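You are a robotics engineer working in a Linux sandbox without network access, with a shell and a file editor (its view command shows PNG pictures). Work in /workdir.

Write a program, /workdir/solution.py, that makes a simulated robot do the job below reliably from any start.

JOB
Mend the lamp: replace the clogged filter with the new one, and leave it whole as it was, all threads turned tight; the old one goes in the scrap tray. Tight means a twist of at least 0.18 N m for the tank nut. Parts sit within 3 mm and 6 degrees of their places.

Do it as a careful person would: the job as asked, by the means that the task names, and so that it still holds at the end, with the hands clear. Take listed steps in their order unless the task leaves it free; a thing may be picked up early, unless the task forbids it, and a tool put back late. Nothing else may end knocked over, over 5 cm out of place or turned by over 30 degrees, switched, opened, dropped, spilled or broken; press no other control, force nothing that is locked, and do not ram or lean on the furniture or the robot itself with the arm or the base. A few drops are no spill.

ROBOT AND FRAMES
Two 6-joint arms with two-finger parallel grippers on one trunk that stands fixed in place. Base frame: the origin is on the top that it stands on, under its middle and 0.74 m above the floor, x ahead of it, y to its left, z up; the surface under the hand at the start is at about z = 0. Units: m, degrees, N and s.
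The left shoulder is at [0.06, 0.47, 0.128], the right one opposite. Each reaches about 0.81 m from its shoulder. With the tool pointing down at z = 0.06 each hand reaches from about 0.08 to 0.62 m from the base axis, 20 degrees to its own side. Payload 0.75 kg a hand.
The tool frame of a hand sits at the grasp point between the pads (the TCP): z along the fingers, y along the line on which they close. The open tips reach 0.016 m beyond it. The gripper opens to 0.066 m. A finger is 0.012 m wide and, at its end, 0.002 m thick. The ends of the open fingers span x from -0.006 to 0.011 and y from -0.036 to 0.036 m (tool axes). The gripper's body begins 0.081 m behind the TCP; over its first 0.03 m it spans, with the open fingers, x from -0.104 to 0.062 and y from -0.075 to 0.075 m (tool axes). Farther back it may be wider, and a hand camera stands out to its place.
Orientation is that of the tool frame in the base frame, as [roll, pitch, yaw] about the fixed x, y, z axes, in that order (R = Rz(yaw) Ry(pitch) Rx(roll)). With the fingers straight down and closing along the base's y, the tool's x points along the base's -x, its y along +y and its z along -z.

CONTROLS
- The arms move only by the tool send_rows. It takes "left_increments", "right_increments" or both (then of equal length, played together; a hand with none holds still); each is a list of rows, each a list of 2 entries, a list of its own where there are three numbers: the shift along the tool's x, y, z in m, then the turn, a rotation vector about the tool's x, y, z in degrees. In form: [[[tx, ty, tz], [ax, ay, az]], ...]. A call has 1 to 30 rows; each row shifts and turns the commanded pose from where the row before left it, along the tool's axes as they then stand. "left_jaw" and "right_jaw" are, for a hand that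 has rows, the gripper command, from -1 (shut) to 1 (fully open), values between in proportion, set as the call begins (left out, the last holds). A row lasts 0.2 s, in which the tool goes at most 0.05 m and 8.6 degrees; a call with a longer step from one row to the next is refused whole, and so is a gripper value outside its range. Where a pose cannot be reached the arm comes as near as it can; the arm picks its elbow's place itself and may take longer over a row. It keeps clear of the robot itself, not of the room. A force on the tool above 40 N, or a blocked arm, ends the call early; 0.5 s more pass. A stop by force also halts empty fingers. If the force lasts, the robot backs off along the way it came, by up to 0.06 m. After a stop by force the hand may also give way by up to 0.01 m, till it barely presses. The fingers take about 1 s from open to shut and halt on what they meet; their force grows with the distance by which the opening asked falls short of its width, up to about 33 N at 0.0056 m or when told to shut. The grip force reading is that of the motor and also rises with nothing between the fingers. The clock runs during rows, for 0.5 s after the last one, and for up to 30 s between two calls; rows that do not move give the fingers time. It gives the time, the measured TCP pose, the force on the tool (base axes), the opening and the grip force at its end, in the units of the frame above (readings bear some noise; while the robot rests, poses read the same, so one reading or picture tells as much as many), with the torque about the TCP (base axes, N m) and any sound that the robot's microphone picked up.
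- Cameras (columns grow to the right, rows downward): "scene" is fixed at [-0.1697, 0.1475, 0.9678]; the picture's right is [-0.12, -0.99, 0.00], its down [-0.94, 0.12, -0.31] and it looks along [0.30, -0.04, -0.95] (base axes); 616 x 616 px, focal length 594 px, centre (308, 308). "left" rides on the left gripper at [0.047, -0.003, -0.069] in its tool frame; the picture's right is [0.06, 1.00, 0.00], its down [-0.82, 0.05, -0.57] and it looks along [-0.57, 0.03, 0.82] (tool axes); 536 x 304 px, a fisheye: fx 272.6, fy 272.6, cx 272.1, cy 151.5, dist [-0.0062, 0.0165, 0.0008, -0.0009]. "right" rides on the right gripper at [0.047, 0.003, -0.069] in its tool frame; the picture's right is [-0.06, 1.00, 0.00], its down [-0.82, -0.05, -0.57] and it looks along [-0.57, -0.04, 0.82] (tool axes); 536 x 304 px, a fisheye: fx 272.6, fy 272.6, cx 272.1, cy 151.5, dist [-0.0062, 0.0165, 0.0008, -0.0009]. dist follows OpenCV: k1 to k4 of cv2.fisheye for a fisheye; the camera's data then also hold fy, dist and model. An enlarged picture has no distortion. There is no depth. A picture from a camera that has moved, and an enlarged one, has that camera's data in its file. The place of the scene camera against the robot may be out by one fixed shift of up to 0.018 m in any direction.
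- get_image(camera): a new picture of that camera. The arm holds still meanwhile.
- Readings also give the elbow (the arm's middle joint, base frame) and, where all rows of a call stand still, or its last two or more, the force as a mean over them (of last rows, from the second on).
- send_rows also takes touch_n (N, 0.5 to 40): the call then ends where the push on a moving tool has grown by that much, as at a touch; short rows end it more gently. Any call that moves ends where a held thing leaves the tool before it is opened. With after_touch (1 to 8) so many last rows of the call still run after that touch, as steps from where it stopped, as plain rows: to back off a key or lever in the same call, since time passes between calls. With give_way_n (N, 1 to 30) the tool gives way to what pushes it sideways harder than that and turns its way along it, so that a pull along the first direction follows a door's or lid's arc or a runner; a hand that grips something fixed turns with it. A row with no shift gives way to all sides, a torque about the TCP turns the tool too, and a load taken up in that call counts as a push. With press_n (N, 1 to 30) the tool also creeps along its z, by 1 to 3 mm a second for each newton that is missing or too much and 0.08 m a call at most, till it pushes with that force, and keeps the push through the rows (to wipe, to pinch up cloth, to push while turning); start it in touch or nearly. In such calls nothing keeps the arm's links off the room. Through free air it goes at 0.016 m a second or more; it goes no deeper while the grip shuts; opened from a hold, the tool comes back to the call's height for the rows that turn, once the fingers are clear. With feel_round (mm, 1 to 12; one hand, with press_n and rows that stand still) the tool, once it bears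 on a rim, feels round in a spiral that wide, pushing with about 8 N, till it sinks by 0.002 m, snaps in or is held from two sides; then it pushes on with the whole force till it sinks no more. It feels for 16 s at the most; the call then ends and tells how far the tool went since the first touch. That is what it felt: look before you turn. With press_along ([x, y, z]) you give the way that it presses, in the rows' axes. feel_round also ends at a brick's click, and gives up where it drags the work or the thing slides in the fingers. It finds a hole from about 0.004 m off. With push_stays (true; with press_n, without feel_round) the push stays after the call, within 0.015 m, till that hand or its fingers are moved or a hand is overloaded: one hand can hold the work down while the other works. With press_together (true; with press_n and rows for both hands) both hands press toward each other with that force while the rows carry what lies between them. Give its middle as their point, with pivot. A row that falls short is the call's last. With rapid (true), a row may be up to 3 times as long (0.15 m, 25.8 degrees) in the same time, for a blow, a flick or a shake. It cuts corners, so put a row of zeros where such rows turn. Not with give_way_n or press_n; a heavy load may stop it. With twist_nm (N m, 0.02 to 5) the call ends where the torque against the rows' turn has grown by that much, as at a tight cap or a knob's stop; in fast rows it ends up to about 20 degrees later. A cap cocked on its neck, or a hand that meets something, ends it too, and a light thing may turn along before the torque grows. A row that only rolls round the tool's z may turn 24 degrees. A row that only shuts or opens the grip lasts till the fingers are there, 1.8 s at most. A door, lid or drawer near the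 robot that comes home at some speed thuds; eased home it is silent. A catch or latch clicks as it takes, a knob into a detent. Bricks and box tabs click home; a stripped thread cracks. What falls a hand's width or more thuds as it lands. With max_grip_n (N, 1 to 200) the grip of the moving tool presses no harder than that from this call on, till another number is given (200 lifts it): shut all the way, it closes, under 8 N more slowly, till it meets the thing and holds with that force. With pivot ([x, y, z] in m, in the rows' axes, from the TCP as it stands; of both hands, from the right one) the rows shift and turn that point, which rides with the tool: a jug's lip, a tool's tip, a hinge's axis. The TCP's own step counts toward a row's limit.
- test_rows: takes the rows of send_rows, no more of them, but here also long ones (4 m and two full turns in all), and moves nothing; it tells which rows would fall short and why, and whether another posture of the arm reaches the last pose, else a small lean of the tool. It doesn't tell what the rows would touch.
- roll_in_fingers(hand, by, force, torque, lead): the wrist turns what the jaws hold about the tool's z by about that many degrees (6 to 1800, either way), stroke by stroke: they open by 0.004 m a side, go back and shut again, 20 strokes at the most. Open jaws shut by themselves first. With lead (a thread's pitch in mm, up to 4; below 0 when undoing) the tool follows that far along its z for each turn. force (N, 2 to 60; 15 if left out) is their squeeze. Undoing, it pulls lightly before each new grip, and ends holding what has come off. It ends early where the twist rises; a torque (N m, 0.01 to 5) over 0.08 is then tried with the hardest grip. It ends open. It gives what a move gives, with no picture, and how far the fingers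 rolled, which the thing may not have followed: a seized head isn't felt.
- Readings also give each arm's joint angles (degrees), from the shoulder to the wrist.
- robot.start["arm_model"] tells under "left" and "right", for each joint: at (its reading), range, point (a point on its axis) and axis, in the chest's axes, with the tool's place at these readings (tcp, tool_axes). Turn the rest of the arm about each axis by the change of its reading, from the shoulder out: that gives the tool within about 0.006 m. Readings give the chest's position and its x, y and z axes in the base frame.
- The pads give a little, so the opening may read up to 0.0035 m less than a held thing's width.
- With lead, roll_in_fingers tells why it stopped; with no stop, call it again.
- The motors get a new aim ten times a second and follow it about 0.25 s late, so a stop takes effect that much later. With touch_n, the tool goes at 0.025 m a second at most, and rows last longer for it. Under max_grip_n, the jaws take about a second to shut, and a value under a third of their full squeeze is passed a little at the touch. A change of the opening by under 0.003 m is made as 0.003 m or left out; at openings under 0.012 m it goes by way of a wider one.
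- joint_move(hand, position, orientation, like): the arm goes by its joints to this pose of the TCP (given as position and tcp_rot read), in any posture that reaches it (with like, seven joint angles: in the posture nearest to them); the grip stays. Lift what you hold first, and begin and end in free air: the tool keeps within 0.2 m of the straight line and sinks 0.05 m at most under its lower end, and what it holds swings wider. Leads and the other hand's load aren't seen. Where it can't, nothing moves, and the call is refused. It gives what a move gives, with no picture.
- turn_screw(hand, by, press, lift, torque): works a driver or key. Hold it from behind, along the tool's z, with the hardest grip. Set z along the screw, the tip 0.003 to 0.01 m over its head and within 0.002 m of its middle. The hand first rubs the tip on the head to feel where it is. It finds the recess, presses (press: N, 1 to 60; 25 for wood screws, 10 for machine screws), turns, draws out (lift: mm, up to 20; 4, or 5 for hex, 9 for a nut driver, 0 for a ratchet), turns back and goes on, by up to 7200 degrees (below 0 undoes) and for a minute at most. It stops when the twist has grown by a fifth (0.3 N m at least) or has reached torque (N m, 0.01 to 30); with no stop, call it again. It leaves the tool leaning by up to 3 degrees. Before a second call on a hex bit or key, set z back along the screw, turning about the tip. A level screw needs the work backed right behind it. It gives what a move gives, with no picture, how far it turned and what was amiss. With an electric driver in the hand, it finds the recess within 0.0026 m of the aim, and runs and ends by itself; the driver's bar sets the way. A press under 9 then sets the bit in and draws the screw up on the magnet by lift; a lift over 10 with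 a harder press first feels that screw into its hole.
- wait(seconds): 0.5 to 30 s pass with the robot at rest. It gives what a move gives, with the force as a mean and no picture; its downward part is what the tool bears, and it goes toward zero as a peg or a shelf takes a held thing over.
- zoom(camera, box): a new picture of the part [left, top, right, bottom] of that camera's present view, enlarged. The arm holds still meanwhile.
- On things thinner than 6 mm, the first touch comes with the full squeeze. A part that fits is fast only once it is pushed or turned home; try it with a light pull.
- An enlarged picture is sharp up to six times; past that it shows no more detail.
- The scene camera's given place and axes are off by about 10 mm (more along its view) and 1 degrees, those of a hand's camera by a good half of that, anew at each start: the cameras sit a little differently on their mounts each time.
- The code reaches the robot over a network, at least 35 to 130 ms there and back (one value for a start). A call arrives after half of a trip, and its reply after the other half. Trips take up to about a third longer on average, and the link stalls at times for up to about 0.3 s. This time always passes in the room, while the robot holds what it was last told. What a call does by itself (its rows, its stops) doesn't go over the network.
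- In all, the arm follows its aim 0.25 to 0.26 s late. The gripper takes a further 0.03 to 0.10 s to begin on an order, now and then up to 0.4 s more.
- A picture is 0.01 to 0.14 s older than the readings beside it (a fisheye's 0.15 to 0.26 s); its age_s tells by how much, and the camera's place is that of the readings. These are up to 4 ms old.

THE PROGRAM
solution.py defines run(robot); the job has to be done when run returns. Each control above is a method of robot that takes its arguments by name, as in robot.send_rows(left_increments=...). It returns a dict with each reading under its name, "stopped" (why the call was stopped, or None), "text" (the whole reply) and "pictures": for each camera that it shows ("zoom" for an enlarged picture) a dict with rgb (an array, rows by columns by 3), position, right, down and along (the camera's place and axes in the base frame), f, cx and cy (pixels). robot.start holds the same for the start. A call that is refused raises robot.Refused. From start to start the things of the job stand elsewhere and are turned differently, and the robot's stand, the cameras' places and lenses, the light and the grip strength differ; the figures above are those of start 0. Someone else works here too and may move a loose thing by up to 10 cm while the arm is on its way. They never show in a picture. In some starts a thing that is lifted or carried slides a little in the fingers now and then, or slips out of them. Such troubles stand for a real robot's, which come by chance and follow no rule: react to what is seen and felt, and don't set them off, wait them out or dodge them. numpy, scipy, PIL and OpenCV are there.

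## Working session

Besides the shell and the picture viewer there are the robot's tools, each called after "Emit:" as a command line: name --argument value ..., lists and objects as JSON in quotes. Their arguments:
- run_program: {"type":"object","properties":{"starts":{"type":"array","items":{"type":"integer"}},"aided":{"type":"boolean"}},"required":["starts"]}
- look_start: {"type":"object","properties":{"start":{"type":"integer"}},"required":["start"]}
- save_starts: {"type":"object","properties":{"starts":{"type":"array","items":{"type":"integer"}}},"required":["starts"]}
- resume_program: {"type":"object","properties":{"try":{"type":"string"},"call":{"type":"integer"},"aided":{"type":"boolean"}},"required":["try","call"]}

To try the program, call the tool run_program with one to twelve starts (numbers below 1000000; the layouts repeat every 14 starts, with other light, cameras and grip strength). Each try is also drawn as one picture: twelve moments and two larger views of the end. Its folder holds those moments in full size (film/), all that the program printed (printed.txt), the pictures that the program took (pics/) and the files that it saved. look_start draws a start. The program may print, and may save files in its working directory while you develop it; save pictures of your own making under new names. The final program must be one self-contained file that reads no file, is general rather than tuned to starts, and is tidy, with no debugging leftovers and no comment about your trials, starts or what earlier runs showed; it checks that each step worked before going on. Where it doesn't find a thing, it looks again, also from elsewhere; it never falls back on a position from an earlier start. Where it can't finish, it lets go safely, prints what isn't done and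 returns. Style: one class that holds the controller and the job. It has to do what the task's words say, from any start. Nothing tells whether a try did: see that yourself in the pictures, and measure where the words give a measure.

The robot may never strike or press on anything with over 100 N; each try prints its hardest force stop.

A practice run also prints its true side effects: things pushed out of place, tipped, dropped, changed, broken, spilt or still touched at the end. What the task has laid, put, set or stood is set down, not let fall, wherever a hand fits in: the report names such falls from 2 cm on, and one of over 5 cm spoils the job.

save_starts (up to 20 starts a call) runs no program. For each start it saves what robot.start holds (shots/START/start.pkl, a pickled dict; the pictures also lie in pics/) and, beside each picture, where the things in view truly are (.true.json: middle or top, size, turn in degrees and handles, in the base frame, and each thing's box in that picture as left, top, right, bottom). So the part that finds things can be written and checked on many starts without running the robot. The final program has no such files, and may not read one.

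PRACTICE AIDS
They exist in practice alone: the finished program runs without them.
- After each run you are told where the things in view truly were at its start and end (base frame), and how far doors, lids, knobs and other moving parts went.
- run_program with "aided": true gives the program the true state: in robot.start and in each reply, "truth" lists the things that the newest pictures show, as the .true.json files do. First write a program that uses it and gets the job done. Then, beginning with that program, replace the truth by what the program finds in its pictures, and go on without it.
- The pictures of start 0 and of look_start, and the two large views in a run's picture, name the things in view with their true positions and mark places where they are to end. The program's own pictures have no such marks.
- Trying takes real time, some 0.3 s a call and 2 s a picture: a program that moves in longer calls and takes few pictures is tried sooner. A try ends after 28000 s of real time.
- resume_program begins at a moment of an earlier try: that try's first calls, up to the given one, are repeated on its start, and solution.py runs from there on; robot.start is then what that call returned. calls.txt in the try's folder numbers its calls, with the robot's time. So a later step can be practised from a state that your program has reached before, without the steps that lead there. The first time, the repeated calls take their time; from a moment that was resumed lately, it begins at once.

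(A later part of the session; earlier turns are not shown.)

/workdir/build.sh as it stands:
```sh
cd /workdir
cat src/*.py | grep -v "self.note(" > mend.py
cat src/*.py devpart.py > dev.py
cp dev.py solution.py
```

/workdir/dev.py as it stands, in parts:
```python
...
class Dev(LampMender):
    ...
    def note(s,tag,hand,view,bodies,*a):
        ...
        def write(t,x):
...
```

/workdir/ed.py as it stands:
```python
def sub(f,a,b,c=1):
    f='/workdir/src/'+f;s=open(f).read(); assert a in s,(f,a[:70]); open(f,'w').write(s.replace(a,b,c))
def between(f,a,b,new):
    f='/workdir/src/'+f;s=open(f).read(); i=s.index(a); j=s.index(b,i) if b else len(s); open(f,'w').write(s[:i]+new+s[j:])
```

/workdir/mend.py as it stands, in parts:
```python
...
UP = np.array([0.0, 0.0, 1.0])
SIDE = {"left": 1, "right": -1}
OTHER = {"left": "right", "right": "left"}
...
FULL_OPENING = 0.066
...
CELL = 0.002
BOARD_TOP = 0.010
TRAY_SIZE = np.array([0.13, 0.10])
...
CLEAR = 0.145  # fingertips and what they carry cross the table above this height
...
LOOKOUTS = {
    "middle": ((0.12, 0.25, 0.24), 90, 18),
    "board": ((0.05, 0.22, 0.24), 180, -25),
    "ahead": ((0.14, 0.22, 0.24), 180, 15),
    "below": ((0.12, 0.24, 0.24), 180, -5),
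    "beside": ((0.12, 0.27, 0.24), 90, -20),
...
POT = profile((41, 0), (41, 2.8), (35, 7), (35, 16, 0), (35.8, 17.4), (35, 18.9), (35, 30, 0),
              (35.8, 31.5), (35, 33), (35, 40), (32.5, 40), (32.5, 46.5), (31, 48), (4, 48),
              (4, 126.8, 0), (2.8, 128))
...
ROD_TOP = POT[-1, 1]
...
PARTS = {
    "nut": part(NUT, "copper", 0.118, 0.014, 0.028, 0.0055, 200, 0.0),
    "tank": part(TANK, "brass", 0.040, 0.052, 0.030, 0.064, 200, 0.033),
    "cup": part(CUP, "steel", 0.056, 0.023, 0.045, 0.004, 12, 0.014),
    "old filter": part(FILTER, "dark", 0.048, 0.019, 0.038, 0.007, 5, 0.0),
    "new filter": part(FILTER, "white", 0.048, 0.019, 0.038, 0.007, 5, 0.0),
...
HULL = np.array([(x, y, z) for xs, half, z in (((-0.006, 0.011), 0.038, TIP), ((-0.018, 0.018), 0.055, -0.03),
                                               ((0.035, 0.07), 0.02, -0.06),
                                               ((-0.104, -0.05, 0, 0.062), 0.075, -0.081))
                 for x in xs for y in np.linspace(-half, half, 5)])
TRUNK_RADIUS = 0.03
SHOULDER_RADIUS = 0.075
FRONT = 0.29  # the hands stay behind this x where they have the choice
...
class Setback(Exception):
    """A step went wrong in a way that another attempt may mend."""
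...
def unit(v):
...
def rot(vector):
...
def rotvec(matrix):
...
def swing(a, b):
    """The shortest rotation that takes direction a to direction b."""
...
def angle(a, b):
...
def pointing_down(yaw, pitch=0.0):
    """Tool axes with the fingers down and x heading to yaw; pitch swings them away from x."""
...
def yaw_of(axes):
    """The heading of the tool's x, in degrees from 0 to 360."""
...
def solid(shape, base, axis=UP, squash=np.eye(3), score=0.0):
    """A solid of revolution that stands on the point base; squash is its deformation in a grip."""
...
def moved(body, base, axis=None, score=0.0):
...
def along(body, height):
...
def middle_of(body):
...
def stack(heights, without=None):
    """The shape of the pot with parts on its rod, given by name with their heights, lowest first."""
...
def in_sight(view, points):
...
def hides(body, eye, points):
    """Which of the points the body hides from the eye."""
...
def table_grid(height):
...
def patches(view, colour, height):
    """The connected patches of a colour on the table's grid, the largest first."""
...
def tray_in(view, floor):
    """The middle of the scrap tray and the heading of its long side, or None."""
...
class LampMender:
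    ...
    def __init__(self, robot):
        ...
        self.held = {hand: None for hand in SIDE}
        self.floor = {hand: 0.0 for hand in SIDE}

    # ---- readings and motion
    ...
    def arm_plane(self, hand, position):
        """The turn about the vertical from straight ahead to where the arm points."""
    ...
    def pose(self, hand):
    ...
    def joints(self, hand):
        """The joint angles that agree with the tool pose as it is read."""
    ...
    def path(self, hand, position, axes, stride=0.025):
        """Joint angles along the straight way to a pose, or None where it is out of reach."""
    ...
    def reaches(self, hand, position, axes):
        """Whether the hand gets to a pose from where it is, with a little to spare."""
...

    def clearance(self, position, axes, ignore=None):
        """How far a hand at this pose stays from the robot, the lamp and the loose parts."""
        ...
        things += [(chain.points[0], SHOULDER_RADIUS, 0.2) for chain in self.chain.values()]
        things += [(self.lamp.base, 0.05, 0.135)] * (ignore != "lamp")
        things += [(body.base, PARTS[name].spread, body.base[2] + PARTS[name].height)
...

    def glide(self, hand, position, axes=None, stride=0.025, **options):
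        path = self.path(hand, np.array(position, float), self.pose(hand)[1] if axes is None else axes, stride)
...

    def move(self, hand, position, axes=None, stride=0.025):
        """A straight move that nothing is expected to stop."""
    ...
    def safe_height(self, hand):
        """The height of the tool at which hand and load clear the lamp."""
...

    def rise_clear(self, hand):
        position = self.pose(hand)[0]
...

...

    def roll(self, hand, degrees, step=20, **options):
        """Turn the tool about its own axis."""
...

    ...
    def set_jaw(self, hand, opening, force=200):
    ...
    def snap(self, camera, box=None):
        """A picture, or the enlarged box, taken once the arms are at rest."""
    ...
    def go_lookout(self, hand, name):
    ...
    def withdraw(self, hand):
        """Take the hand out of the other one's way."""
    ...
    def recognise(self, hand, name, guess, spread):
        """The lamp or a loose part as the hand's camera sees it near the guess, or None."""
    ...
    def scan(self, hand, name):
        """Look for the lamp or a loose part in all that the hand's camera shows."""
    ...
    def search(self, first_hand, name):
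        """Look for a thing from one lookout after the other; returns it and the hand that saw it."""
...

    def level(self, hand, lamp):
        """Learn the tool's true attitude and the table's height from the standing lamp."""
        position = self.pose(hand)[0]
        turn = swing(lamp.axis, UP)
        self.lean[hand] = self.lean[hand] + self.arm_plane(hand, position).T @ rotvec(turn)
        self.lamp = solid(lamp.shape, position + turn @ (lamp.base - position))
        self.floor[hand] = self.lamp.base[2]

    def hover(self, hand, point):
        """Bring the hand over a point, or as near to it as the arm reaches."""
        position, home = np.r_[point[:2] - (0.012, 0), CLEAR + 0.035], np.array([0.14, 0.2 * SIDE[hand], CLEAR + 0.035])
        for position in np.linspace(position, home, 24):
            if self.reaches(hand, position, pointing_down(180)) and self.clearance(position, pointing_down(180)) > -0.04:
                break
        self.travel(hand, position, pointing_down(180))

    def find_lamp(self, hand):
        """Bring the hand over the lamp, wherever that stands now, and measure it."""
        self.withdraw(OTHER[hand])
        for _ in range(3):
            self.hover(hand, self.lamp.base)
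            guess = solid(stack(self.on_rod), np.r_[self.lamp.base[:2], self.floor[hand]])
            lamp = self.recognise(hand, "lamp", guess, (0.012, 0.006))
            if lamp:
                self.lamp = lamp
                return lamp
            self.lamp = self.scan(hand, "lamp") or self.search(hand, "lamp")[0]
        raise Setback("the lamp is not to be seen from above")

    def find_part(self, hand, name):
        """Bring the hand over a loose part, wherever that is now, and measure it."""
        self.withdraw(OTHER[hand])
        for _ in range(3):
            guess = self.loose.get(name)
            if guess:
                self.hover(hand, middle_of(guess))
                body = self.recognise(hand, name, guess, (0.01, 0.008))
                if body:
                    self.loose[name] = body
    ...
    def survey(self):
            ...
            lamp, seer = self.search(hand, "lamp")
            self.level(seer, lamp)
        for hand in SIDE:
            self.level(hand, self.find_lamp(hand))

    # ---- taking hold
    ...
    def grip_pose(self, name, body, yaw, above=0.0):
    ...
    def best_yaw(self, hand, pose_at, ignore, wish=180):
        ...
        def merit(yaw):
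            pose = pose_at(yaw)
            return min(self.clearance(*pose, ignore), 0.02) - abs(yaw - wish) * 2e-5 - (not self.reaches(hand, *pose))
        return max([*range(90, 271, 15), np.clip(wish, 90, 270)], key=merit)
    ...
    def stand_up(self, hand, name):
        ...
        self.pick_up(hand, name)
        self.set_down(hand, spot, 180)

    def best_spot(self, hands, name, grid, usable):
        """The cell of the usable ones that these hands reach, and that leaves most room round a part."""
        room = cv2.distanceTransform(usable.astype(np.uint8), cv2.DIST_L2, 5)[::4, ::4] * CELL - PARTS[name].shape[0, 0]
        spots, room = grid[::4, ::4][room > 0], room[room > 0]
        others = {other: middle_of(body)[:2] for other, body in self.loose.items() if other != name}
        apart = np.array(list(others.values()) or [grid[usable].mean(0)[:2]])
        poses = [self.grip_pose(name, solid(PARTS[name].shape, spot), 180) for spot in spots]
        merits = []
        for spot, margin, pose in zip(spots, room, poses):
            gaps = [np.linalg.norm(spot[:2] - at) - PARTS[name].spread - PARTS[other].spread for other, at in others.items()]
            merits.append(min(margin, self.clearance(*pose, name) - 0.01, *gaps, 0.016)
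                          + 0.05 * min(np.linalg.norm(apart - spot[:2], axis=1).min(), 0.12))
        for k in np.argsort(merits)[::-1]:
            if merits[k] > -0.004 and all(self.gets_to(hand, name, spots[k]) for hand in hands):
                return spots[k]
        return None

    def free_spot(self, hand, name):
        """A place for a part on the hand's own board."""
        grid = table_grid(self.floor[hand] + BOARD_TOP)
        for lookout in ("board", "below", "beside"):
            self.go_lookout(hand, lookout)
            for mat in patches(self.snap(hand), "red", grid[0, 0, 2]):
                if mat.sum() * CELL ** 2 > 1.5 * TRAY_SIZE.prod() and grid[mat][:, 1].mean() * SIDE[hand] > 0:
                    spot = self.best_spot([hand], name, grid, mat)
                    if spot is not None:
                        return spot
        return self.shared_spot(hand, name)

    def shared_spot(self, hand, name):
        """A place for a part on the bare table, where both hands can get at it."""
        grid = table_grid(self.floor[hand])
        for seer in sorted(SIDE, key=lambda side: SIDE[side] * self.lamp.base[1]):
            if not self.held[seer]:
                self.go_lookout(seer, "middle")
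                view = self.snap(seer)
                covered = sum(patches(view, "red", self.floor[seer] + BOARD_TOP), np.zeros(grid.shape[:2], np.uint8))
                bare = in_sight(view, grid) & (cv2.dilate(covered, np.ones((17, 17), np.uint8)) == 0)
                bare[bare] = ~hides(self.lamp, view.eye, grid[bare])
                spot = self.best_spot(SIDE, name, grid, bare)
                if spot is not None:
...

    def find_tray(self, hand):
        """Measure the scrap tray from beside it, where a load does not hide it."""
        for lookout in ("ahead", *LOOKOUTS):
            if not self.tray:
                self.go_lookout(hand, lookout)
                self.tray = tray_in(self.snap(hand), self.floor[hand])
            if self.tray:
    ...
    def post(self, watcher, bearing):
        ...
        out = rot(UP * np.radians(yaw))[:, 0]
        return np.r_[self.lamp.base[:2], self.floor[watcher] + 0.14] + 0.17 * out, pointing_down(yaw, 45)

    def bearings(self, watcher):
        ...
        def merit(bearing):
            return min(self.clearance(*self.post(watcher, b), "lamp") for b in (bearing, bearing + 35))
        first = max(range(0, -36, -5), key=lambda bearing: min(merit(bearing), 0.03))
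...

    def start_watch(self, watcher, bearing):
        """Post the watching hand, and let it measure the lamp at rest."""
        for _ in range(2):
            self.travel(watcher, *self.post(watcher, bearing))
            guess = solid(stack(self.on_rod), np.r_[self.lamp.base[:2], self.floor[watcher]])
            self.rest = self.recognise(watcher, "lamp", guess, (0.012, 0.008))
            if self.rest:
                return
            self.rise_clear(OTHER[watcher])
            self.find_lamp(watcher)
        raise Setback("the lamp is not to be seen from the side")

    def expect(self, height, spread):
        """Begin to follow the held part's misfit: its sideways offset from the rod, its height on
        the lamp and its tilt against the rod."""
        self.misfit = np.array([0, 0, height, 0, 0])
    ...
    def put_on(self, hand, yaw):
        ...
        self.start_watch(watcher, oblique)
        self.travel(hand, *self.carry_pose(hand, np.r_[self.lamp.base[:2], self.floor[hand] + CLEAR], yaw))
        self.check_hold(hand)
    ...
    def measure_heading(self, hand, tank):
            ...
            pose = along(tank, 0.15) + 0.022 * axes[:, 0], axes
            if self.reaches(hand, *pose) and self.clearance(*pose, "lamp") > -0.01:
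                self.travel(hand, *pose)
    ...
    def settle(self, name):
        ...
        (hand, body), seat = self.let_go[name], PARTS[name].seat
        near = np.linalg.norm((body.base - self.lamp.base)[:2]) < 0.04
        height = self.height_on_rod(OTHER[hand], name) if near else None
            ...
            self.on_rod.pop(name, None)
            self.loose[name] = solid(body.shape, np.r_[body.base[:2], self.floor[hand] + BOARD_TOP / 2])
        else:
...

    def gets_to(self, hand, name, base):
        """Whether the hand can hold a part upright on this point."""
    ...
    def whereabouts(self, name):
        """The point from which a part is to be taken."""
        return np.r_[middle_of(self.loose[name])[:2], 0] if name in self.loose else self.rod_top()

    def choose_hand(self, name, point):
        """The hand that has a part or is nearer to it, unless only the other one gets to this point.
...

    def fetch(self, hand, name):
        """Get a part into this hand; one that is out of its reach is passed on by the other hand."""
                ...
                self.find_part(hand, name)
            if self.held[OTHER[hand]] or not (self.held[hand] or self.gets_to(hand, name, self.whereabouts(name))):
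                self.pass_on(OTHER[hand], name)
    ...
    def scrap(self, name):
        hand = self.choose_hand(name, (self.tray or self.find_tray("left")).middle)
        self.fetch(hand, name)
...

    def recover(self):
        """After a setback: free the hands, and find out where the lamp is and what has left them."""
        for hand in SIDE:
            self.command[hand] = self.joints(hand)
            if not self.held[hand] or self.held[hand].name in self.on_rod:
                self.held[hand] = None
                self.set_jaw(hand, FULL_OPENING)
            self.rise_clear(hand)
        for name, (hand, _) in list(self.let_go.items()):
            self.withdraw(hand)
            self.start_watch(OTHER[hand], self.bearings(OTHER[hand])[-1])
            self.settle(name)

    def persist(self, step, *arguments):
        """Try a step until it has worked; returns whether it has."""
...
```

View /workdir/runs/036_start103/film.png

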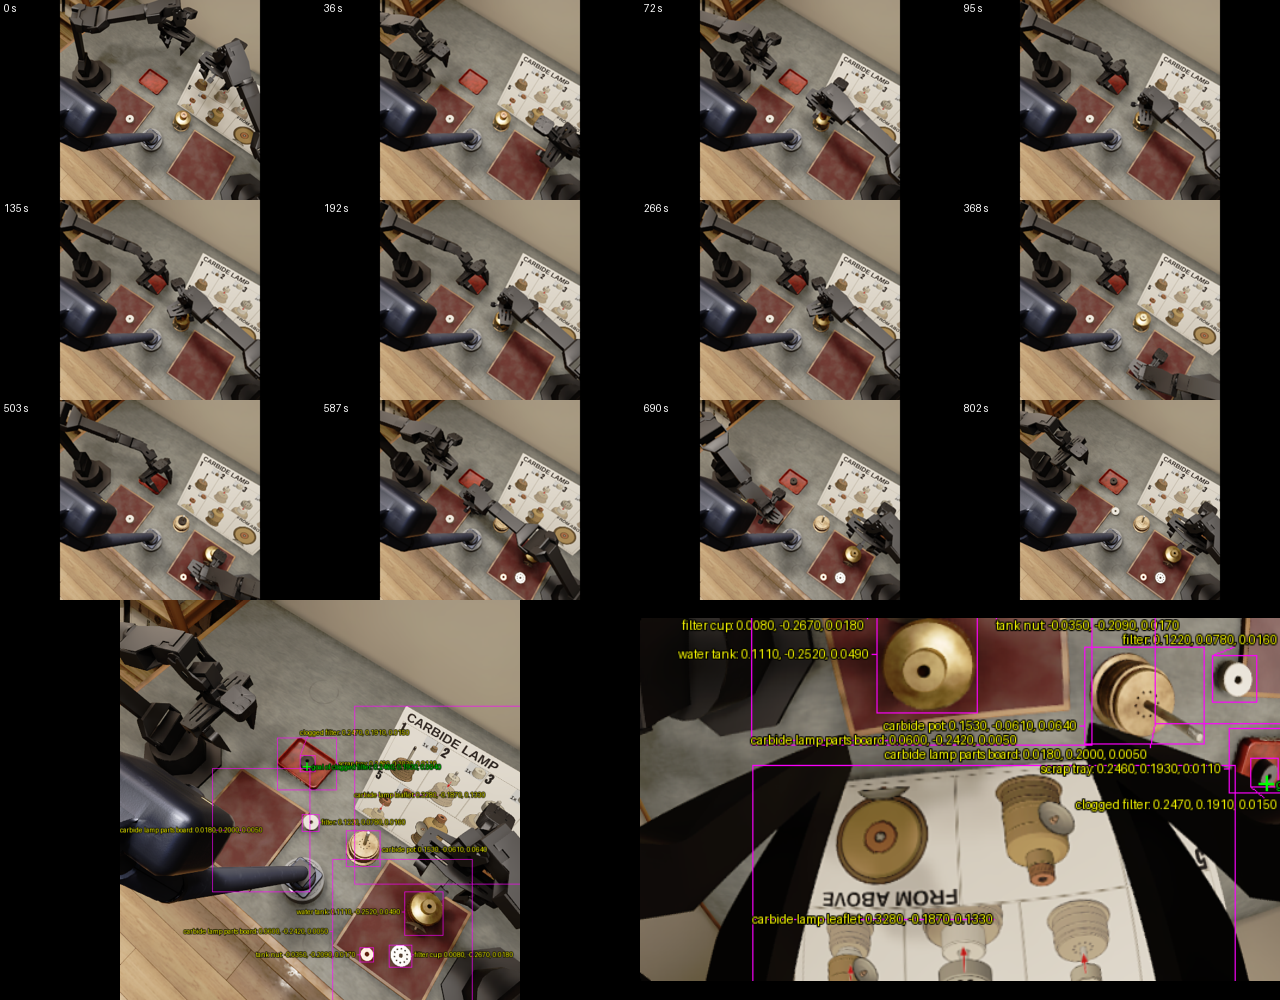

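```bash
cd /workdir && awk '/DONE take the cup off/{f=1} f' runs/036_start109/log.txt | grep -v "  M \| w 0\.\|miss " | cut -c1-200 | head -28; grep -h " touch " runs/03[36]_*/log.txt | cut -c1-120 | awk '{print}' | head -50; ls runs/036_start103/*.pkl runs/036_start109/*.pkl
```

```text
449 DONE take the cup off 
459 n119 shared l | 0.00 [104.   76.   -1.7] t[0. 0.]
463 n120 recognise r | 0.62 [119.5 -63.9  -2.8] t[-1.8 -0.1] lamp 0.91
467 n121 recognise l | 0.64 [128.1 -59.3   0.6] t[-0.4  1.2] lamp 0.84
471 n122 track r | 0.63 [117.9 -63.6  -2.2] t[-0.1 -0.3] | 0.62 [117.4 -64.2  45.8] t[-0.1 -0.3]
474 n123 track r | 0.62 [118.  -64.   -2.4] t[-0.  -0.1] | 0.56 [117.6 -64.5  45.6] t[-0.1 -0.1]
477 n124 track r | 0.61 [117.9 -64.2  -2.1] t[-0.  -0.2] | 0.58 [117.5 -64.8  45.9] t[-0.  -0.2]
480 n125 track r | 0.56 [119.  -64.3  -2. ] t[-1.4 -0. ] | 0.50 [117.8 -64.6  45.8] t[-1.2 -0.1]
483 n126 hold r | 0.57 [117.7 -64.7  45.4] t[-0.1 -0.1] [-0.1 -0.1 -0.3]
487 n128 hold r | 0.57 [117.3 -65.4  64.5] t[-0.1 -0.2] [-0.1  0.1 -0. ]
491 n130 hold r | 0.59 [117.5 -65.9  79.4] t[-0.2 -0.2] [ 0.   0.1 -0.1]
495 n132 hold r | 0.61 [117.  -65.6  96.7] t[-0.   0.2] [-0.  -0.1  0.1]
499 n134 hold r | 0.62 [117.2 -65.2 114.9] t[-0.1  0.2] [ 0.  -0.  -0.1]
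503 n136 hold r | 0.64 [117.3 -65.1 134.4] t[-0.1  0.2] [ 0. -0.  0.]
505 n138 hold r | 0.63 [117.3 -65.1 134.5] t[-0.1  0.2] [-0.  -0.   0.1]
512 n139 hold r | 0.59 [104.3  78.9  20.6] t[-0.1 -0.2] [ 0.   0.  -0.7]
513 touch r p [105.5  78.8  41.9] F [ 0.   0.5 -1.4] Tz 0.04 w 34.6 g 5 19.39 stopped in row 2 (
514 touch r p [105.2  78.   43.6] F [-0.6 -3.4  0.8] Tz 0.00 w 34.6 g 5 21.09 stopped in row 2 (
515 touch r p [105.3  77.7  45.5] F [-0.7 -3.8  1.2] Tz 0.02 w 34.6 g 6 22.99 stopped in row 2 (
519 n140 recognise r | 0.25 [99.7 78.2  8.7] t[ 0.1 -0. ] old filter 0.91
Setback: the old filter does not stand where it was put.
519 RECOVER  [('left', array([120.8, 236.4, 240.2])), ('right', array([104. ,  79.2, 101.9]))]
Setback: the right hand cannot reach [0.1 0.1 0.2].
521 RECOVER  [('left', array([120.8, 236.4, 240.2])), ('right', array([104.3,  79.4, 103.3]))]
Setback: the right hand cannot reach [0.1 0.1 0.2].
523 RECOVER  [('left', array([120.8, 236.4, 240.2])), ('right', array([104.3,  79.4, 103.3]))]
Setback: the right hand cannot reach [0.1 0.1 0.2].
525 RECOVER  [('left', array([120.8, 236.4, 240.2])), ('right', array([104.3,  79.4, 103.3]))]
322 touch r p [  24.4 -252.4   32.6] F [0.  3.1 0. ] Tz -0.02 w 26.1 g 33 -0.0 stopped in row 10 
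389 touch r p [ 121.6 -221.4   89.8] F [-0.3 -2.5 -0.2] Tz 0.00 w 29.0 g 33 -0.0 stopped in row 9 (
465 touch r p [  17.8 -180.3   29.9] F [-0.6  2.7 -0.7] Tz 0.10 w 44.2 g 10 -0.0 stopped in row 10 
536 touch l p [314.6 251.8  25.2] F [-2.6  2.4 -0.4] Tz -0.04 w 35.0 g 4 -0.0 stopped in row 10 
348 touch r p [ 158.5 -298.5   31.7] F [2.  2.1 3. ] Tz -0.03 w 26.1 g 32 -0.0 stopped in row 11 
406 touch r p [  41.1 -218.8   91.5] F [0.6 0.8 0.1] Tz 0.02 w 29.6 g 32 -0.0 stopped in row 9 (
475 touch r p [ 168.  -182.7   30.2] F [-2.  -1.7 -2.1] Tz 0.01 w 44.1 g 10 -0.0 stopped in row 10 
543 touch l p [313.4 177.7  24.9] F [-1.9  1.9 -0.4] Tz 0.03 w 35.9 g 4 -0.0 stopped in row 11 
267 touch r p [ 144.3 -292.5   31.7] F [2.  0.4 0.6] Tz -0.01 w 26.3 g 33 -0.0 stopped in row 10 
325 touch r p [   1.1 -204.2   91.4] F [0.  2.5 2.5] Tz -0.01 w 29.5 g 33 -0.0 stopped in row 10 
383 touch r p [ 137.2 -212.    29.3] F [ 1.   3.2 -0.3] Tz -0.01 w 43.9 g 9 -0.0 stopped in row 9 (
395 touch r p [ 162.4 -299.3   28.9] F [1.7 1.  2.3] Tz -0.07 w 26.4 g 33 -0.0 stopped in row 9 (
456 touch r p [  50.8 -220.5   89.8] F [ 0.5 -4.4 -2.4] Tz 0.01 w 29.1 g 33 -0.0 stopped in row 10 
516 touch r p [ 177.9 -187.9   27.2] F [-0.5 -0.8  1.3] Tz -0.03 w 43.8 g 10 -0.0 stopped in row 10 
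593 touch l p [286.  241.   25.4] F [ 0.5 -0.3 -3.2] Tz 0.00 w 36.0 g 4 -0.0 stopped in row 10 
297 touch r p [ -24.1 -220.6   30.8] F [-0.9  2.9  3.9] Tz 0.01 w 26.3 g 33 -1.83 stopped in row 9 (
354 touch r p [ 119.6 -260.6   87.1] F [0.2 1.6 2.4] Tz -0.01 w 29.2 g 33 -1.04 stopped in row 10 
411 touch r p [  18.3 -277.7   26.9] F [ 0.8 -2.4 -1.9] Tz 0.02 w 43.9 g 10 -1.26 stopped in row 10 
476 touch r p [128.8  69.7  43.3] F [ -2.9 -14.8  -3. ] Tz -0.01 w 34.6 g 7 19.25 stopped in row 3 (
477 touch r p [129.3  70.7  43.4] F [ 1.1 -2.9 -0.6] Tz 0.01 w 34.6 g 7 19.35 stopped in row 4 (
478 touch r p [129.1  70.5  44.2] F [ -2.8 -16.6  -2.6] Tz 0.02 w 34.6 g 7 20.15 stopped in row 2 (
512 touch l p [257.3 198.7  24.4] F [ 1.4 -1.2 -1.8] Tz -0.02 w 35.6 g 4 0.26 stopped in row 9 (
550 touch l p [131.8  66.5  17.6] F [ 0.4  1.9 -0.8] Tz -0.01 w 34.2 g 4 -0.68 stopped in row 10 
605 touch r p [129.8  68.7  41.4] F [ -2.8 -15.3  -2.4] Tz -0.06 w 33.5 g 4 17.62 stops so far: 6, t
606 touch r p [129.7  69.3  41.9] F [-1.2 -9.6 -2.7] Tz -0.01 w 33.5 g 4 18.12 stops so far: 6, t
607 touch r p [130.   70.   40.5] F [-1.3 -7.8 -2.9] Tz 0.02 w 33.5 g 4 16.72 stops so far: 6, t
311 touch r p [  63.7 -276.3   30.8] F [ 1.2 -1.5  1.2] Tz 0.02 w 26.3 g 33 -1.31 stopped in row 9 (
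368 touch r p [ 154.2 -196.1   91.3] F [ 1.2 -0.7 -0.1] Tz 0.05 w 29.1 g 33 -0.78 stopped in row 10 
444 touch r p [  58.1 -187.8   28.2] F [ 0.5  2.8 -2.5] Tz -0.04 w 44.5 g 10 -2.82 stopped in row 9 (
511 touch l p [316.  179.3  23.7] F [-0.7  2.4  0.3] Tz 0.00 w 35.8 g 4 -5.1 stopped in row 12 
779 touch r p [188.7 -48.7 124.3] F [-2.4 -8.3 -5.6] Tz 0.04 w 29.4 g 33 4.2 stopped in row 2 (
327 touch r p [  56.3 -284.9   30.8] F [0.  3.5 1.2] Tz -0.04 w 26.9 g 32 0.6 stopped in row 8 (
387 touch r p [ 153.1 -212.9   90.2] F [ 0.4  0.8 -0.9] Tz -0.05 w 29.4 g 33 0.98 stopped in row 9 (
460 touch r p [  58.1 -212.4   30.5] F [ 1.  -5.5 -2.2] Tz 0.06 w 44.5 g 10 -0.76 stopped in row 10 
527 touch l p [300.8 216.8  24.1] F [1.3 0.  0.1] Tz 0.00 w 35.5 g 3 -2.19 stopped in row 11 
304 touch r p [ 119.5 -268.9   29.8] F [-2.3  2.2  3.5] Tz 0.02 w 26.2 g 33 0.78 stopped in row 9 (
379 touch r p [ 169.5 -212.5   88.6] F [0.2 0.4 2.6] Tz -0.04 w 29.2 g 33 1.37 stopped in row 9 (
445 touch r p [ 169.7 -326.    29.1] F [ 0.3 -1.4 -5.2] Tz 0.05 w 44.0 g 10 -0.06 stopped in row 9 (
513 touch r p [105.5  78.8  41.9] F [ 0.   0.5 -1.4] Tz 0.04 w 34.6 g 5 19.39 stopped in row 2 (
514 touch r p [105.2  78.   43.6] F [-0.6 -3.4  0.8] Tz 0.00 w 34.6 g 5 21.09 stopped in row 2 (
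515 touch r p [105.3  77.7  45.5] F [-0.7 -3.8  1.2] Tz 0.02 w 34.6 g 6 22.99 stopped in row 2 (
runs/036_start103/snap_301__nut_off.pkl
runs/036_start103/snap_358_tank_off.pkl
runs/036_start103/snap_39_the_lamp.pkl
runs/036_start103/snap_415__cup_off.pkl
runs/036_start103/snap_47_w_filter.pkl
runs/036_start103/snap_482_recover.pkl
runs/036_start103/snap_520_rap_tray.pkl
runs/036_start103/snap_575_recover.pkl
runs/036_start103/snap_578_recover.pkl
runs/036_start103/snap_580_recover.pkl
runs/036_start103/snap_582_recover.pkl
runs/036_start103/snap_584_recover.pkl
runs/036_start103/snap_611_recover.pkl
runs/036_start109/snap_308__nut_off.pkl
runs/036_start109/snap_383_tank_off.pkl
runs/036_start109/snap_39_the_lamp.pkl
runs/036_start109/snap_449__cup_off.pkl
runs/036_start109/snap_47_w_filter.pkl
runs/036_start109/snap_519_recover.pkl
runs/036_start109/snap_521_recover.pkl
runs/036_start109/snap_523_recover.pkl
runs/036_start109/snap_525_recover.pkl
runs/036_start109/snap_527_recover.pkl
runs/036_start109/snap_529_recover.pkl
runs/036_start109/snap_531_recover.pkl
runs/036_start109/snap_533_recover.pkl
runs/036_start109/snap_535_recover.pkl
runs/036_start109/snap_537_recover.pkl
```

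```bash
cd /workdir && python3 mont.py m1.png 2 1.2 runs/036_start103/n106_shared.jpg runs/036_start103/n135_shared.jpg runs/036_start109/*_shared.jpg
```

```text
(no output)
```

View /workdir/m1.png

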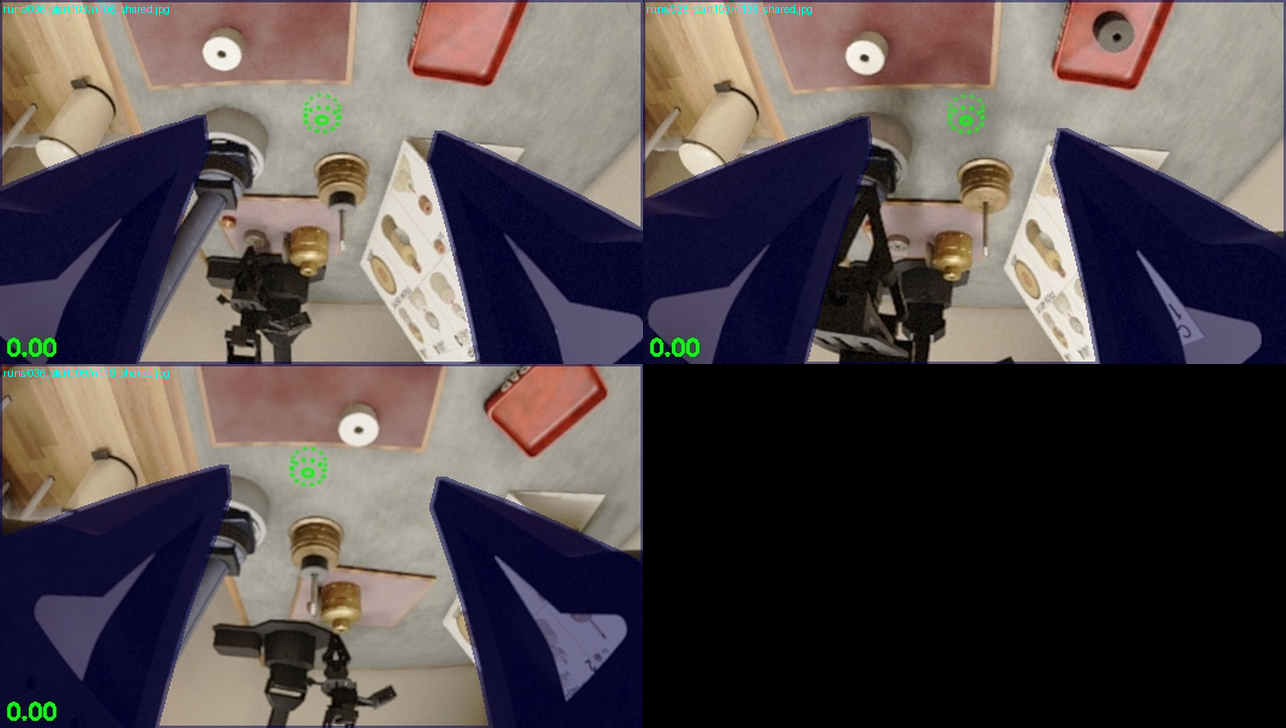

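```bash
cd /workdir && cat > e1.py <<'EOF'
from ed import *
import re
sub('d_ctl.py','''        self.floor = {hand: 0.0 for hand in SIDE}
''','''        self.stand = {hand: np.zeros(3) for hand in SIDE}
''')
between('d_ctl.py','    def clearance(','    def glide','''    def clearance(self, hand, position, axes, ignore=None):
        """How far the hand at this pose stays from the robot, the lamp and the loose parts."""
        points = position + HULL @ axes.T
        things = [(np.zeros(3), TRUNK_RADIUS, 1.0)]
        things += [(chain.points[0], SHOULDER_RADIUS, 0.2) for chain in self.chain.values()]
        if ignore != "lamp":
            things += [(self.stand[hand], POT[0, 0], 0.07),
                       (self.stand[hand], 0.05 if "tank" in self.on_rod else 0.02, ROD_TOP)]
        things += [(body.base, PARTS[name].spread, body.base[2] + PARTS[name].height)
                   for name, body in self.loose.items() if name != ignore]
        gaps = [np.where(points[:, 2] < top + 0.012, np.linalg.norm((points - base)[:, :2], axis=1) - radius, 1)
                for base, radius, top in things]
        return min(np.min(gaps), np.min(np.where(points[:, 1] < 0.08, FRONT - points[:, 0], 1)))

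''')
between('d_ctl.py','    def rise_clear(','    def roll(','''    def stretch(self, hand, position, axes, stride):
        """Move to a place on the way; where the arm is too short for it, the tool leans outward."""
        hinge = unit(np.cross(position - self.chain[hand].points[0], UP))
        for lean in (0, 4, 8, 15):
            leaning = rot(hinge * np.radians(lean)) @ axes
            if self.path(hand, position, leaning, 0.06):
                break
        self.move(hand, position, leaning, stride)

    def rise_clear(self, hand):
        position, axes = self.pose(hand)
        if position[2] < self.safe_height(hand):
            self.stretch(hand, np.r_[position[:2], self.safe_height(hand) + 0.002], axes, 0.012)

    def travel(self, hand, position, axes):
        """Go to a pose by way of the safe height."""
        position, (at, turn), height = np.array(position, float), self.pose(hand), self.safe_height(hand)
        if np.linalg.norm((position - at)[:2]) > 0.03 or angle(turn[:, 2], axes[:, 2]) > 45:
            if at[2] < height - 0.004:
                self.stretch(hand, np.r_[at[:2], height], turn, 0.025)
            if abs(yaw_of(axes) - yaw_of(turn)) > 150:
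                self.stretch(hand, np.r_[(at + position)[:2] / 2, max(height, at[2])], pointing_down(180), 0.035)
            if position[2] < height - 0.004:
                self.stretch(hand, np.r_[position[:2], height], axes, 0.035)
        self.move(hand, position, axes, 0.035)

''')
between('e_job.py','    def level(','    def find_part','''    def level(self, hand, lamp):
        """Learn the tool's true attitude from the standing lamp; returns where that then stands."""
        position = self.pose(hand)[0]
        turn = swing(lamp.axis, UP)
        self.lean[hand] = self.lean[hand] + self.arm_plane(hand, position).T @ rotvec(turn)
        return position + turn @ (lamp.base - position)

    def place_lamp(self, hand, lamp):
        """Note where a hand has seen the lamp.  The arms read places differently, so each keeps its own."""
        shift = (lamp.base - self.stand[hand]) * [1, 1, 0]
        self.lamp, self.stand = lamp, {side: base + shift for side, base in self.stand.items()}

    def hover(self, hand, point):
        """Bring the hand over a point, or as near to it as the arm reaches."""
        axes, home = pointing_down(180), (0.14, 0.2 * SIDE[hand])
        for place in np.linspace(point[:2] - (0.012, 0), home, 24):
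            position = np.r_[place, CLEAR + 0.035]
            if self.reaches(hand, position, axes) and self.clearance(hand, position, axes) > -0.04:
                break
        self.travel(hand, position, axes)

    def see_lamp(self, hand):
        """The lamp as the hand's camera shows it near its known place, or None."""
        return self.recognise(hand, "lamp", solid(stack(self.on_rod), self.stand[hand]), (0.012, 0.008))

    def find_lamp(self, hand):
        """Bring the hand over the lamp, wherever that stands now, and measure it."""
        for _ in range(3):
            self.withdraw(OTHER[hand])
            self.hover(hand, self.stand[hand])
            lamp = self.see_lamp(hand)
            if lamp:
                self.place_lamp(hand, lamp)
                return lamp
            self.place_lamp(hand, self.scan(hand, "lamp") or self.search(hand, "lamp")[0])
        raise Setback("the lamp is not to be seen from above")

''')
sub('e_job.py','''            self.level(seer, lamp)
        for hand in SIDE:
            self.level(hand, self.find_lamp(hand))
''','''            self.stand[hand] = self.level(seer, lamp)
        self.stand = {hand: self.level(hand, self.find_lamp(hand)) for hand in SIDE}
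''')
sub('e_job.py','''            self.lamp = lamp
            if nut and''','''            self.place_lamp(hand, lamp)
            if nut and''')
sub('f_hold.py','self.clearance(*pose, ignore)','self.clearance(hand, *pose, ignore)')
between('f_hold.py','    def best_spot(','    def find_tray','''    def best_spot(self, hands, name, grid, usable):
        """The usable cell that leaves most room round a part, of those that these hands reach."""
        piece = PARTS[name]
        room = cv2.distanceTransform(usable.astype(np.uint8), cv2.DIST_L2, 5)[::3, ::3] * CELL - piece.shape[0, 0]
        spots, room = grid[::3, ::3][room > 0], room[room > 0]
        others = {other: middle_of(body)[:2] for other, body in self.loose.items() if other != name}
        apart = np.array(list(others.values()) or [grid[usable].mean(0)[:2]])
        merits = []
        for spot, margin in zip(spots, room):
            gaps = [np.linalg.norm(spot[:2] - at) - piece.spread - PARTS[other].spread for other, at in others.items()]
            gaps.append(self.clearance(hands[0], *self.grip_pose(name, solid(piece.shape, spot), 180), name) - 0.01)
            merits.append(min(margin, *gaps, 0.016) + 0.05 * min(np.linalg.norm(apart - spot[:2], axis=1).min(), 0.12))
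        for k in np.argsort(merits)[::-1]:
            if merits[k] > -0.004 and all(self.gets_to(hand, name, spots[k]) for hand in hands):
                return spots[k]
        return None

    def free_spot(self, hand, name):
        """A place for a part on the hand's own board."""
        grid = table_grid(self.stand[hand][2] + BOARD_TOP)
        for lookout in ("board", "below", "beside"):
            self.go_lookout(hand, lookout)
            for mat in patches(self.snap(hand), "red", grid[0, 0, 2]):
                if mat.sum() * CELL ** 2 > 1.5 * TRAY_SIZE.prod() and grid[mat][:, 1].mean() * SIDE[hand] > 0:
                    spot = self.best_spot([hand], name, grid, mat)
                    if spot is not None:
                        return spot
        return self.shared_spot(hand, name)

    def shared_spot(self, hand, name):
        """A place for a part on the bare table, where both hands can get at it."""
        grid = table_grid(self.stand[hand][2])
        for seer in sorted(SIDE, key=lambda side: SIDE[side] * self.stand[hand][1]):
            self.withdraw(OTHER[seer])
            self.go_lookout(seer, "middle")
            lamp = not self.held[seer] and self.see_lamp(seer)
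            if lamp:
                view = self.snap(seer)
                view.eye = view.eye + self.stand[hand] - lamp.base
                covered = sum(patches(view, "red", grid[0, 0, 2] + BOARD_TOP), np.zeros(grid.shape[:2], np.uint8))
                bare = in_sight(view, grid) & (cv2.dilate(covered, np.ones((11, 11), np.uint8)) == 0)
                bare[bare] = ~hides(moved(lamp, self.stand[hand]), view.eye, grid[bare])
                spot = self.best_spot([hand, OTHER[hand]], name, grid, bare)
                self.note("shared", seer, view, [solid(PARTS[name].shape, spot)] if spot is not None else [])
                if spot is not None:
                    return spot
        raise Setback(f"no free place for the {name} is to be seen")

    def lower(self, hand, position, axes):
        """Lower the load until it stands, which is expected near this pose.  A light touch well
        above it is only the friction of the joints."""
        for touch, beyond in ((5, 0.016), (5, 0.016), (15, 0.003), (30, 0.001)):
            stopped = self.glide(hand, position - beyond * UP, axes, 0.003, touch_n=touch)
            self.note("touch", hand, None, [], (self.pose(hand)[0][2] - position[2]) * 1000)
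            if not stopped or self.pose(hand)[0][2] < position[2] + 0.006:
                return
        raise Setback(f"something is in the way of the {self.held[hand].name}")

    def set_down(self, hand, spot, yaw):
        """Lower the held part until it stands, let go and rise."""
        name = self.held[hand].name
        if spot[1] * SIDE[hand] < 0.1:
            self.withdraw(OTHER[hand])
        position, axes = self.carry_pose(hand, spot, yaw)
        self.travel(hand, position + 0.022 * UP, axes)
        self.check_hold(hand)
        self.lower(hand, *self.carry_pose(hand, spot, yaw))
        self.loose[name] = solid(PARTS[name].shape, self.in_hand(hand).base)
        self.release(hand)
        self.move(hand, self.pose(hand)[0] + (PARTS[name].height - PARTS[name].tips + 0.025) * UP, stride=0.012)
        body = self.recognise(hand, name, self.loose[name], (0.004, 0.005))
        if not body:
            raise Setback(f"the {name} does not stand where it was put")
        self.loose[name] = body

''')
sub('f_hold.py','''        for lookout in ("ahead", *LOOKOUTS):
            if not self.tray:''','''        if hand == "right":
            self.withdraw("left")
        for lookout in ("ahead", *LOOKOUTS):
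            if not self.tray:''')
sub('f_hold.py','tray_in(self.snap(hand), self.floor[hand])','tray_in(self.snap(hand), self.stand[hand][2])',2)
sub('f_hold.py','np.r_[self.lamp.base[:2], self.floor[watcher] + 0.14] + 0.17 * out','self.stand[watcher] + 0.14 * UP + 0.17 * out')
sub('f_hold.py','self.clearance(*self.post(watcher, b), "lamp")','self.clearance(watcher, *self.post(watcher, b), "lamp")')
between('f_hold.py','    def start_watch(','    def expect','''    def start_watch(self, watcher, bearing):
        """Post the watching hand, and let it measure the lamp at rest."""
        worker = OTHER[watcher]
        for _ in range(2):
            if (self.pose(worker)[0] - self.stand[worker])[1] * SIDE[watcher] > 0.04:
                self.withdraw(worker)
            self.travel(watcher, *self.post(watcher, bearing))
            self.rest = self.see_lamp(watcher)
            if self.rest:
                return
            self.rise_clear(worker)
            self.find_lamp(watcher)
        raise Setback("the lamp is not to be seen from the side")

''')
sub('f_hold.py','np.r_[self.lamp.base[:2], self.floor[hand] + CLEAR]','self.stand[hand] + CLEAR * UP')
sub('f_hold.py','self.clearance(*pose, "lamp")','self.clearance(hand, *pose, "lamp")')
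sub('f_hold.py','(body.base - self.lamp.base)[:2]) < 0.04','(body.base - self.stand[hand])[:2]) < 0.04')
sub('f_hold.py','self.floor[hand] + BOARD_TOP / 2','self.stand[hand][2] + BOARD_TOP / 2')
between('g_steps.py','    def gets_to(','    def choose_hand','''    def gets_to(self, hand, name, point):
        """Whether the hand can hold a part upright over this point, low and high."""
        bodies = [solid(PARTS[name].shape, np.r_[point[:2], height]) for height in (CLEAR + 0.005, 0.04)]
        return all(self.reaches(hand, *self.grip_pose(name, body, 180)) for body in bodies)

    def whereabouts(self, name):
        return middle_of(self.loose[name]) if name in self.loose else self.lamp.base

''')
s=open('src/g_steps.py').read().replace('self.rod_top()','self.lamp.base');open('src/g_steps.py','w').write(s)
sub('g_steps.py','''            self.withdraw(OTHER[hand])
            self.set_down(hand, spot, 180)''','''            self.set_down(hand, spot, 180)''')
between('g_steps.py','    def recover(','    def persist','''    def recover(self):
        """After a setback: free the hands, the upper one first, and find out what has left them."""
        for hand in sorted(SIDE, key=lambda side: -self.pose(side)[0][2]):
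            self.command[hand] = self.joints(hand)
            if not self.held[hand] or self.held[hand].name in self.on_rod:
                self.held[hand] = None
                self.set_jaw(hand, FULL_OPENING)
            self.rise_clear(hand)
            self.withdraw(hand)
        for name, (hand, _) in list(self.let_go.items()):
            self.start_watch(OTHER[hand], self.bearings(OTHER[hand])[-1])
            self.settle(name)

''')
EOF
python3 e1.py && sh build.sh && grep -n "floor\[\|self.lamp" mend.py
```

```text
612:        self.lamp = None
917:            taken.append(self.lamp)
963:        self.lamp, self.stand = lamp, {side: base + shift for side, base in self.stand.items()}
1016:        return solid(PARTS[name].shape, along(self.lamp, self.on_rod.get(name, PARTS[name].seat)), self.lamp.axis)
1025:        lamp = solid(stack(self.on_rod, "nut"), self.lamp.base, self.lamp.axis)
1027:        rise = (body.base - self.lamp.base) @ self.lamp.axis
1372:            self.grasp(hand, name, self.reach_for(hand, name, self.seated(name), self.lamp_yaw(hand, name)))
1525:        return middle_of(self.loose[name]) if name in self.loose else self.lamp.base
1587:        hand = self.choose_hand(name, self.lamp.base)
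1590:        self.put_on(hand, self.lamp_yaw(hand, name, wish))
1601:        hand = self.choose_hand(name, self.lamp.base)
1607:            body = self.reach_for(hand, name, self.seated(name), self.lamp_yaw(hand, name) - turn / 2)
1619:        hand = self.choose_hand(name, self.lamp.base)
1627:            self.lamp = solid(stack(self.on_rod), along(nut, -self.misfit[2]))
```

```bash
cd /workdir && cat > e1.py <<'EOF'
from ed import *
between('g_steps.py','    def whereabouts(','    def fetch','''    def whereabouts(self, name):
        """Where a part is, for each hand."""
        return dict.fromkeys(SIDE, middle_of(self.loose[name])) if name in self.loose else self.stand

    def choose_hand(self, name, goals):
        """The hand that has a part or is nearer to it, unless only the other one gets to its goal.
        On the lamp, the filters are the left hand's and the other parts the right one's."""
        leftward = "filter" in name if name in self.on_rod else self.whereabouts(name)["left"][1] > 0
        first = "left" if self.held["left"] or leftward and not self.held["right"] else "right"
        return first if self.gets_to(first, name, goals[first]) else OTHER[first]

''')
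sub('g_steps.py','self.gets_to(hand, name, self.whereabouts(name)))','self.gets_to(hand, name, self.whereabouts(name)[hand]))')
sub('g_steps.py','self.choose_hand(name, self.lamp.base)','self.choose_hand(name, self.stand)',3)
sub('g_steps.py','self.choose_hand(name, (self.tray or self.find_tray("left")).middle)','self.choose_hand(name, dict.fromkeys(SIDE, (self.tray or self.find_tray("left")).middle))')
sub('g_steps.py','self.lamp = solid(stack(self.on_rod), along(nut, -self.misfit[2]))','self.place_lamp(hand, solid(stack(self.on_rod), along(nut, -self.misfit[2])))')
EOF
python3 e1.py && sh build.sh && cat > lint.py <<'EOF'
import ast,builtins
src=open('/workdir/mend.py').read()
t=ast.parse(src)
names={n.id for n in ast.walk(t) if isinstance(n,ast.Name) and isinstance(n.ctx,ast.Load)}
defs={n.id for n in ast.walk(t) if isinstance(n,ast.Name) and isinstance(n.ctx,ast.Store)}|{n.name for n in ast.walk(t) if isinstance(n,(ast.FunctionDef,ast.ClassDef))}|{n.arg for n in ast.walk(t) if isinstance(n,ast.arg)}
print('undefined',names-defs-set(dir(builtins))-{'SimpleNamespace','setback','cv2','Rotation','np'})
attrs={n.attr for n in ast.walk(t) if isinstance(n,ast.Attribute) and isinstance(n.value,ast.Name) and n.value.id=='self' and isinstance(n.ctx,ast.Load)}
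sets={n.attr for n in ast.walk(t) if isinstance(n,ast.Attribute) and isinstance(n.ctx,ast.Store)}
meths={n.name:n for c in t.body if isinstance(c,ast.ClassDef) for n in c.body if isinstance(n,ast.FunctionDef)}
funcs={n.name:n for n in t.body if isinstance(n,ast.FunctionDef)}
print('undefined attrs',attrs-sets-set(meths))
print('unused',(defs-names-attrs)-{'mend','_','run','__init__'})
for n in ast.walk(t):
    if isinstance(n,ast.Call):
        f=None
        if isinstance(n.func,ast.Attribute) and isinstance(n.func.value,ast.Name) and n.func.value.id=='self' and n.func.attr in meths: f=meths[n.func.attr];k=1
        elif isinstance(n.func,ast.Name) and n.func.id in funcs: f=funcs[n.func.id];k=0
        if f and not f.args.vararg:
            c=sum(2 if isinstance(a,ast.Starred) else 1 for a in n.args)+k+sum(1 for w in n.keywords if w.arg in [a.arg for a in f.args.args])
            if not len(f.args.args)-len(f.args.defaults)<=c<=len(f.args.args): print('arity',n.lineno,f.name)
print('long',[i+1 for i,l in enumerate(src.split('\n')) if len(l)>120])
EOF
python3 lint.py
```

```text
undefined set()
undefined attrs set()
unused set()
long [921, 1116, 1540]
```

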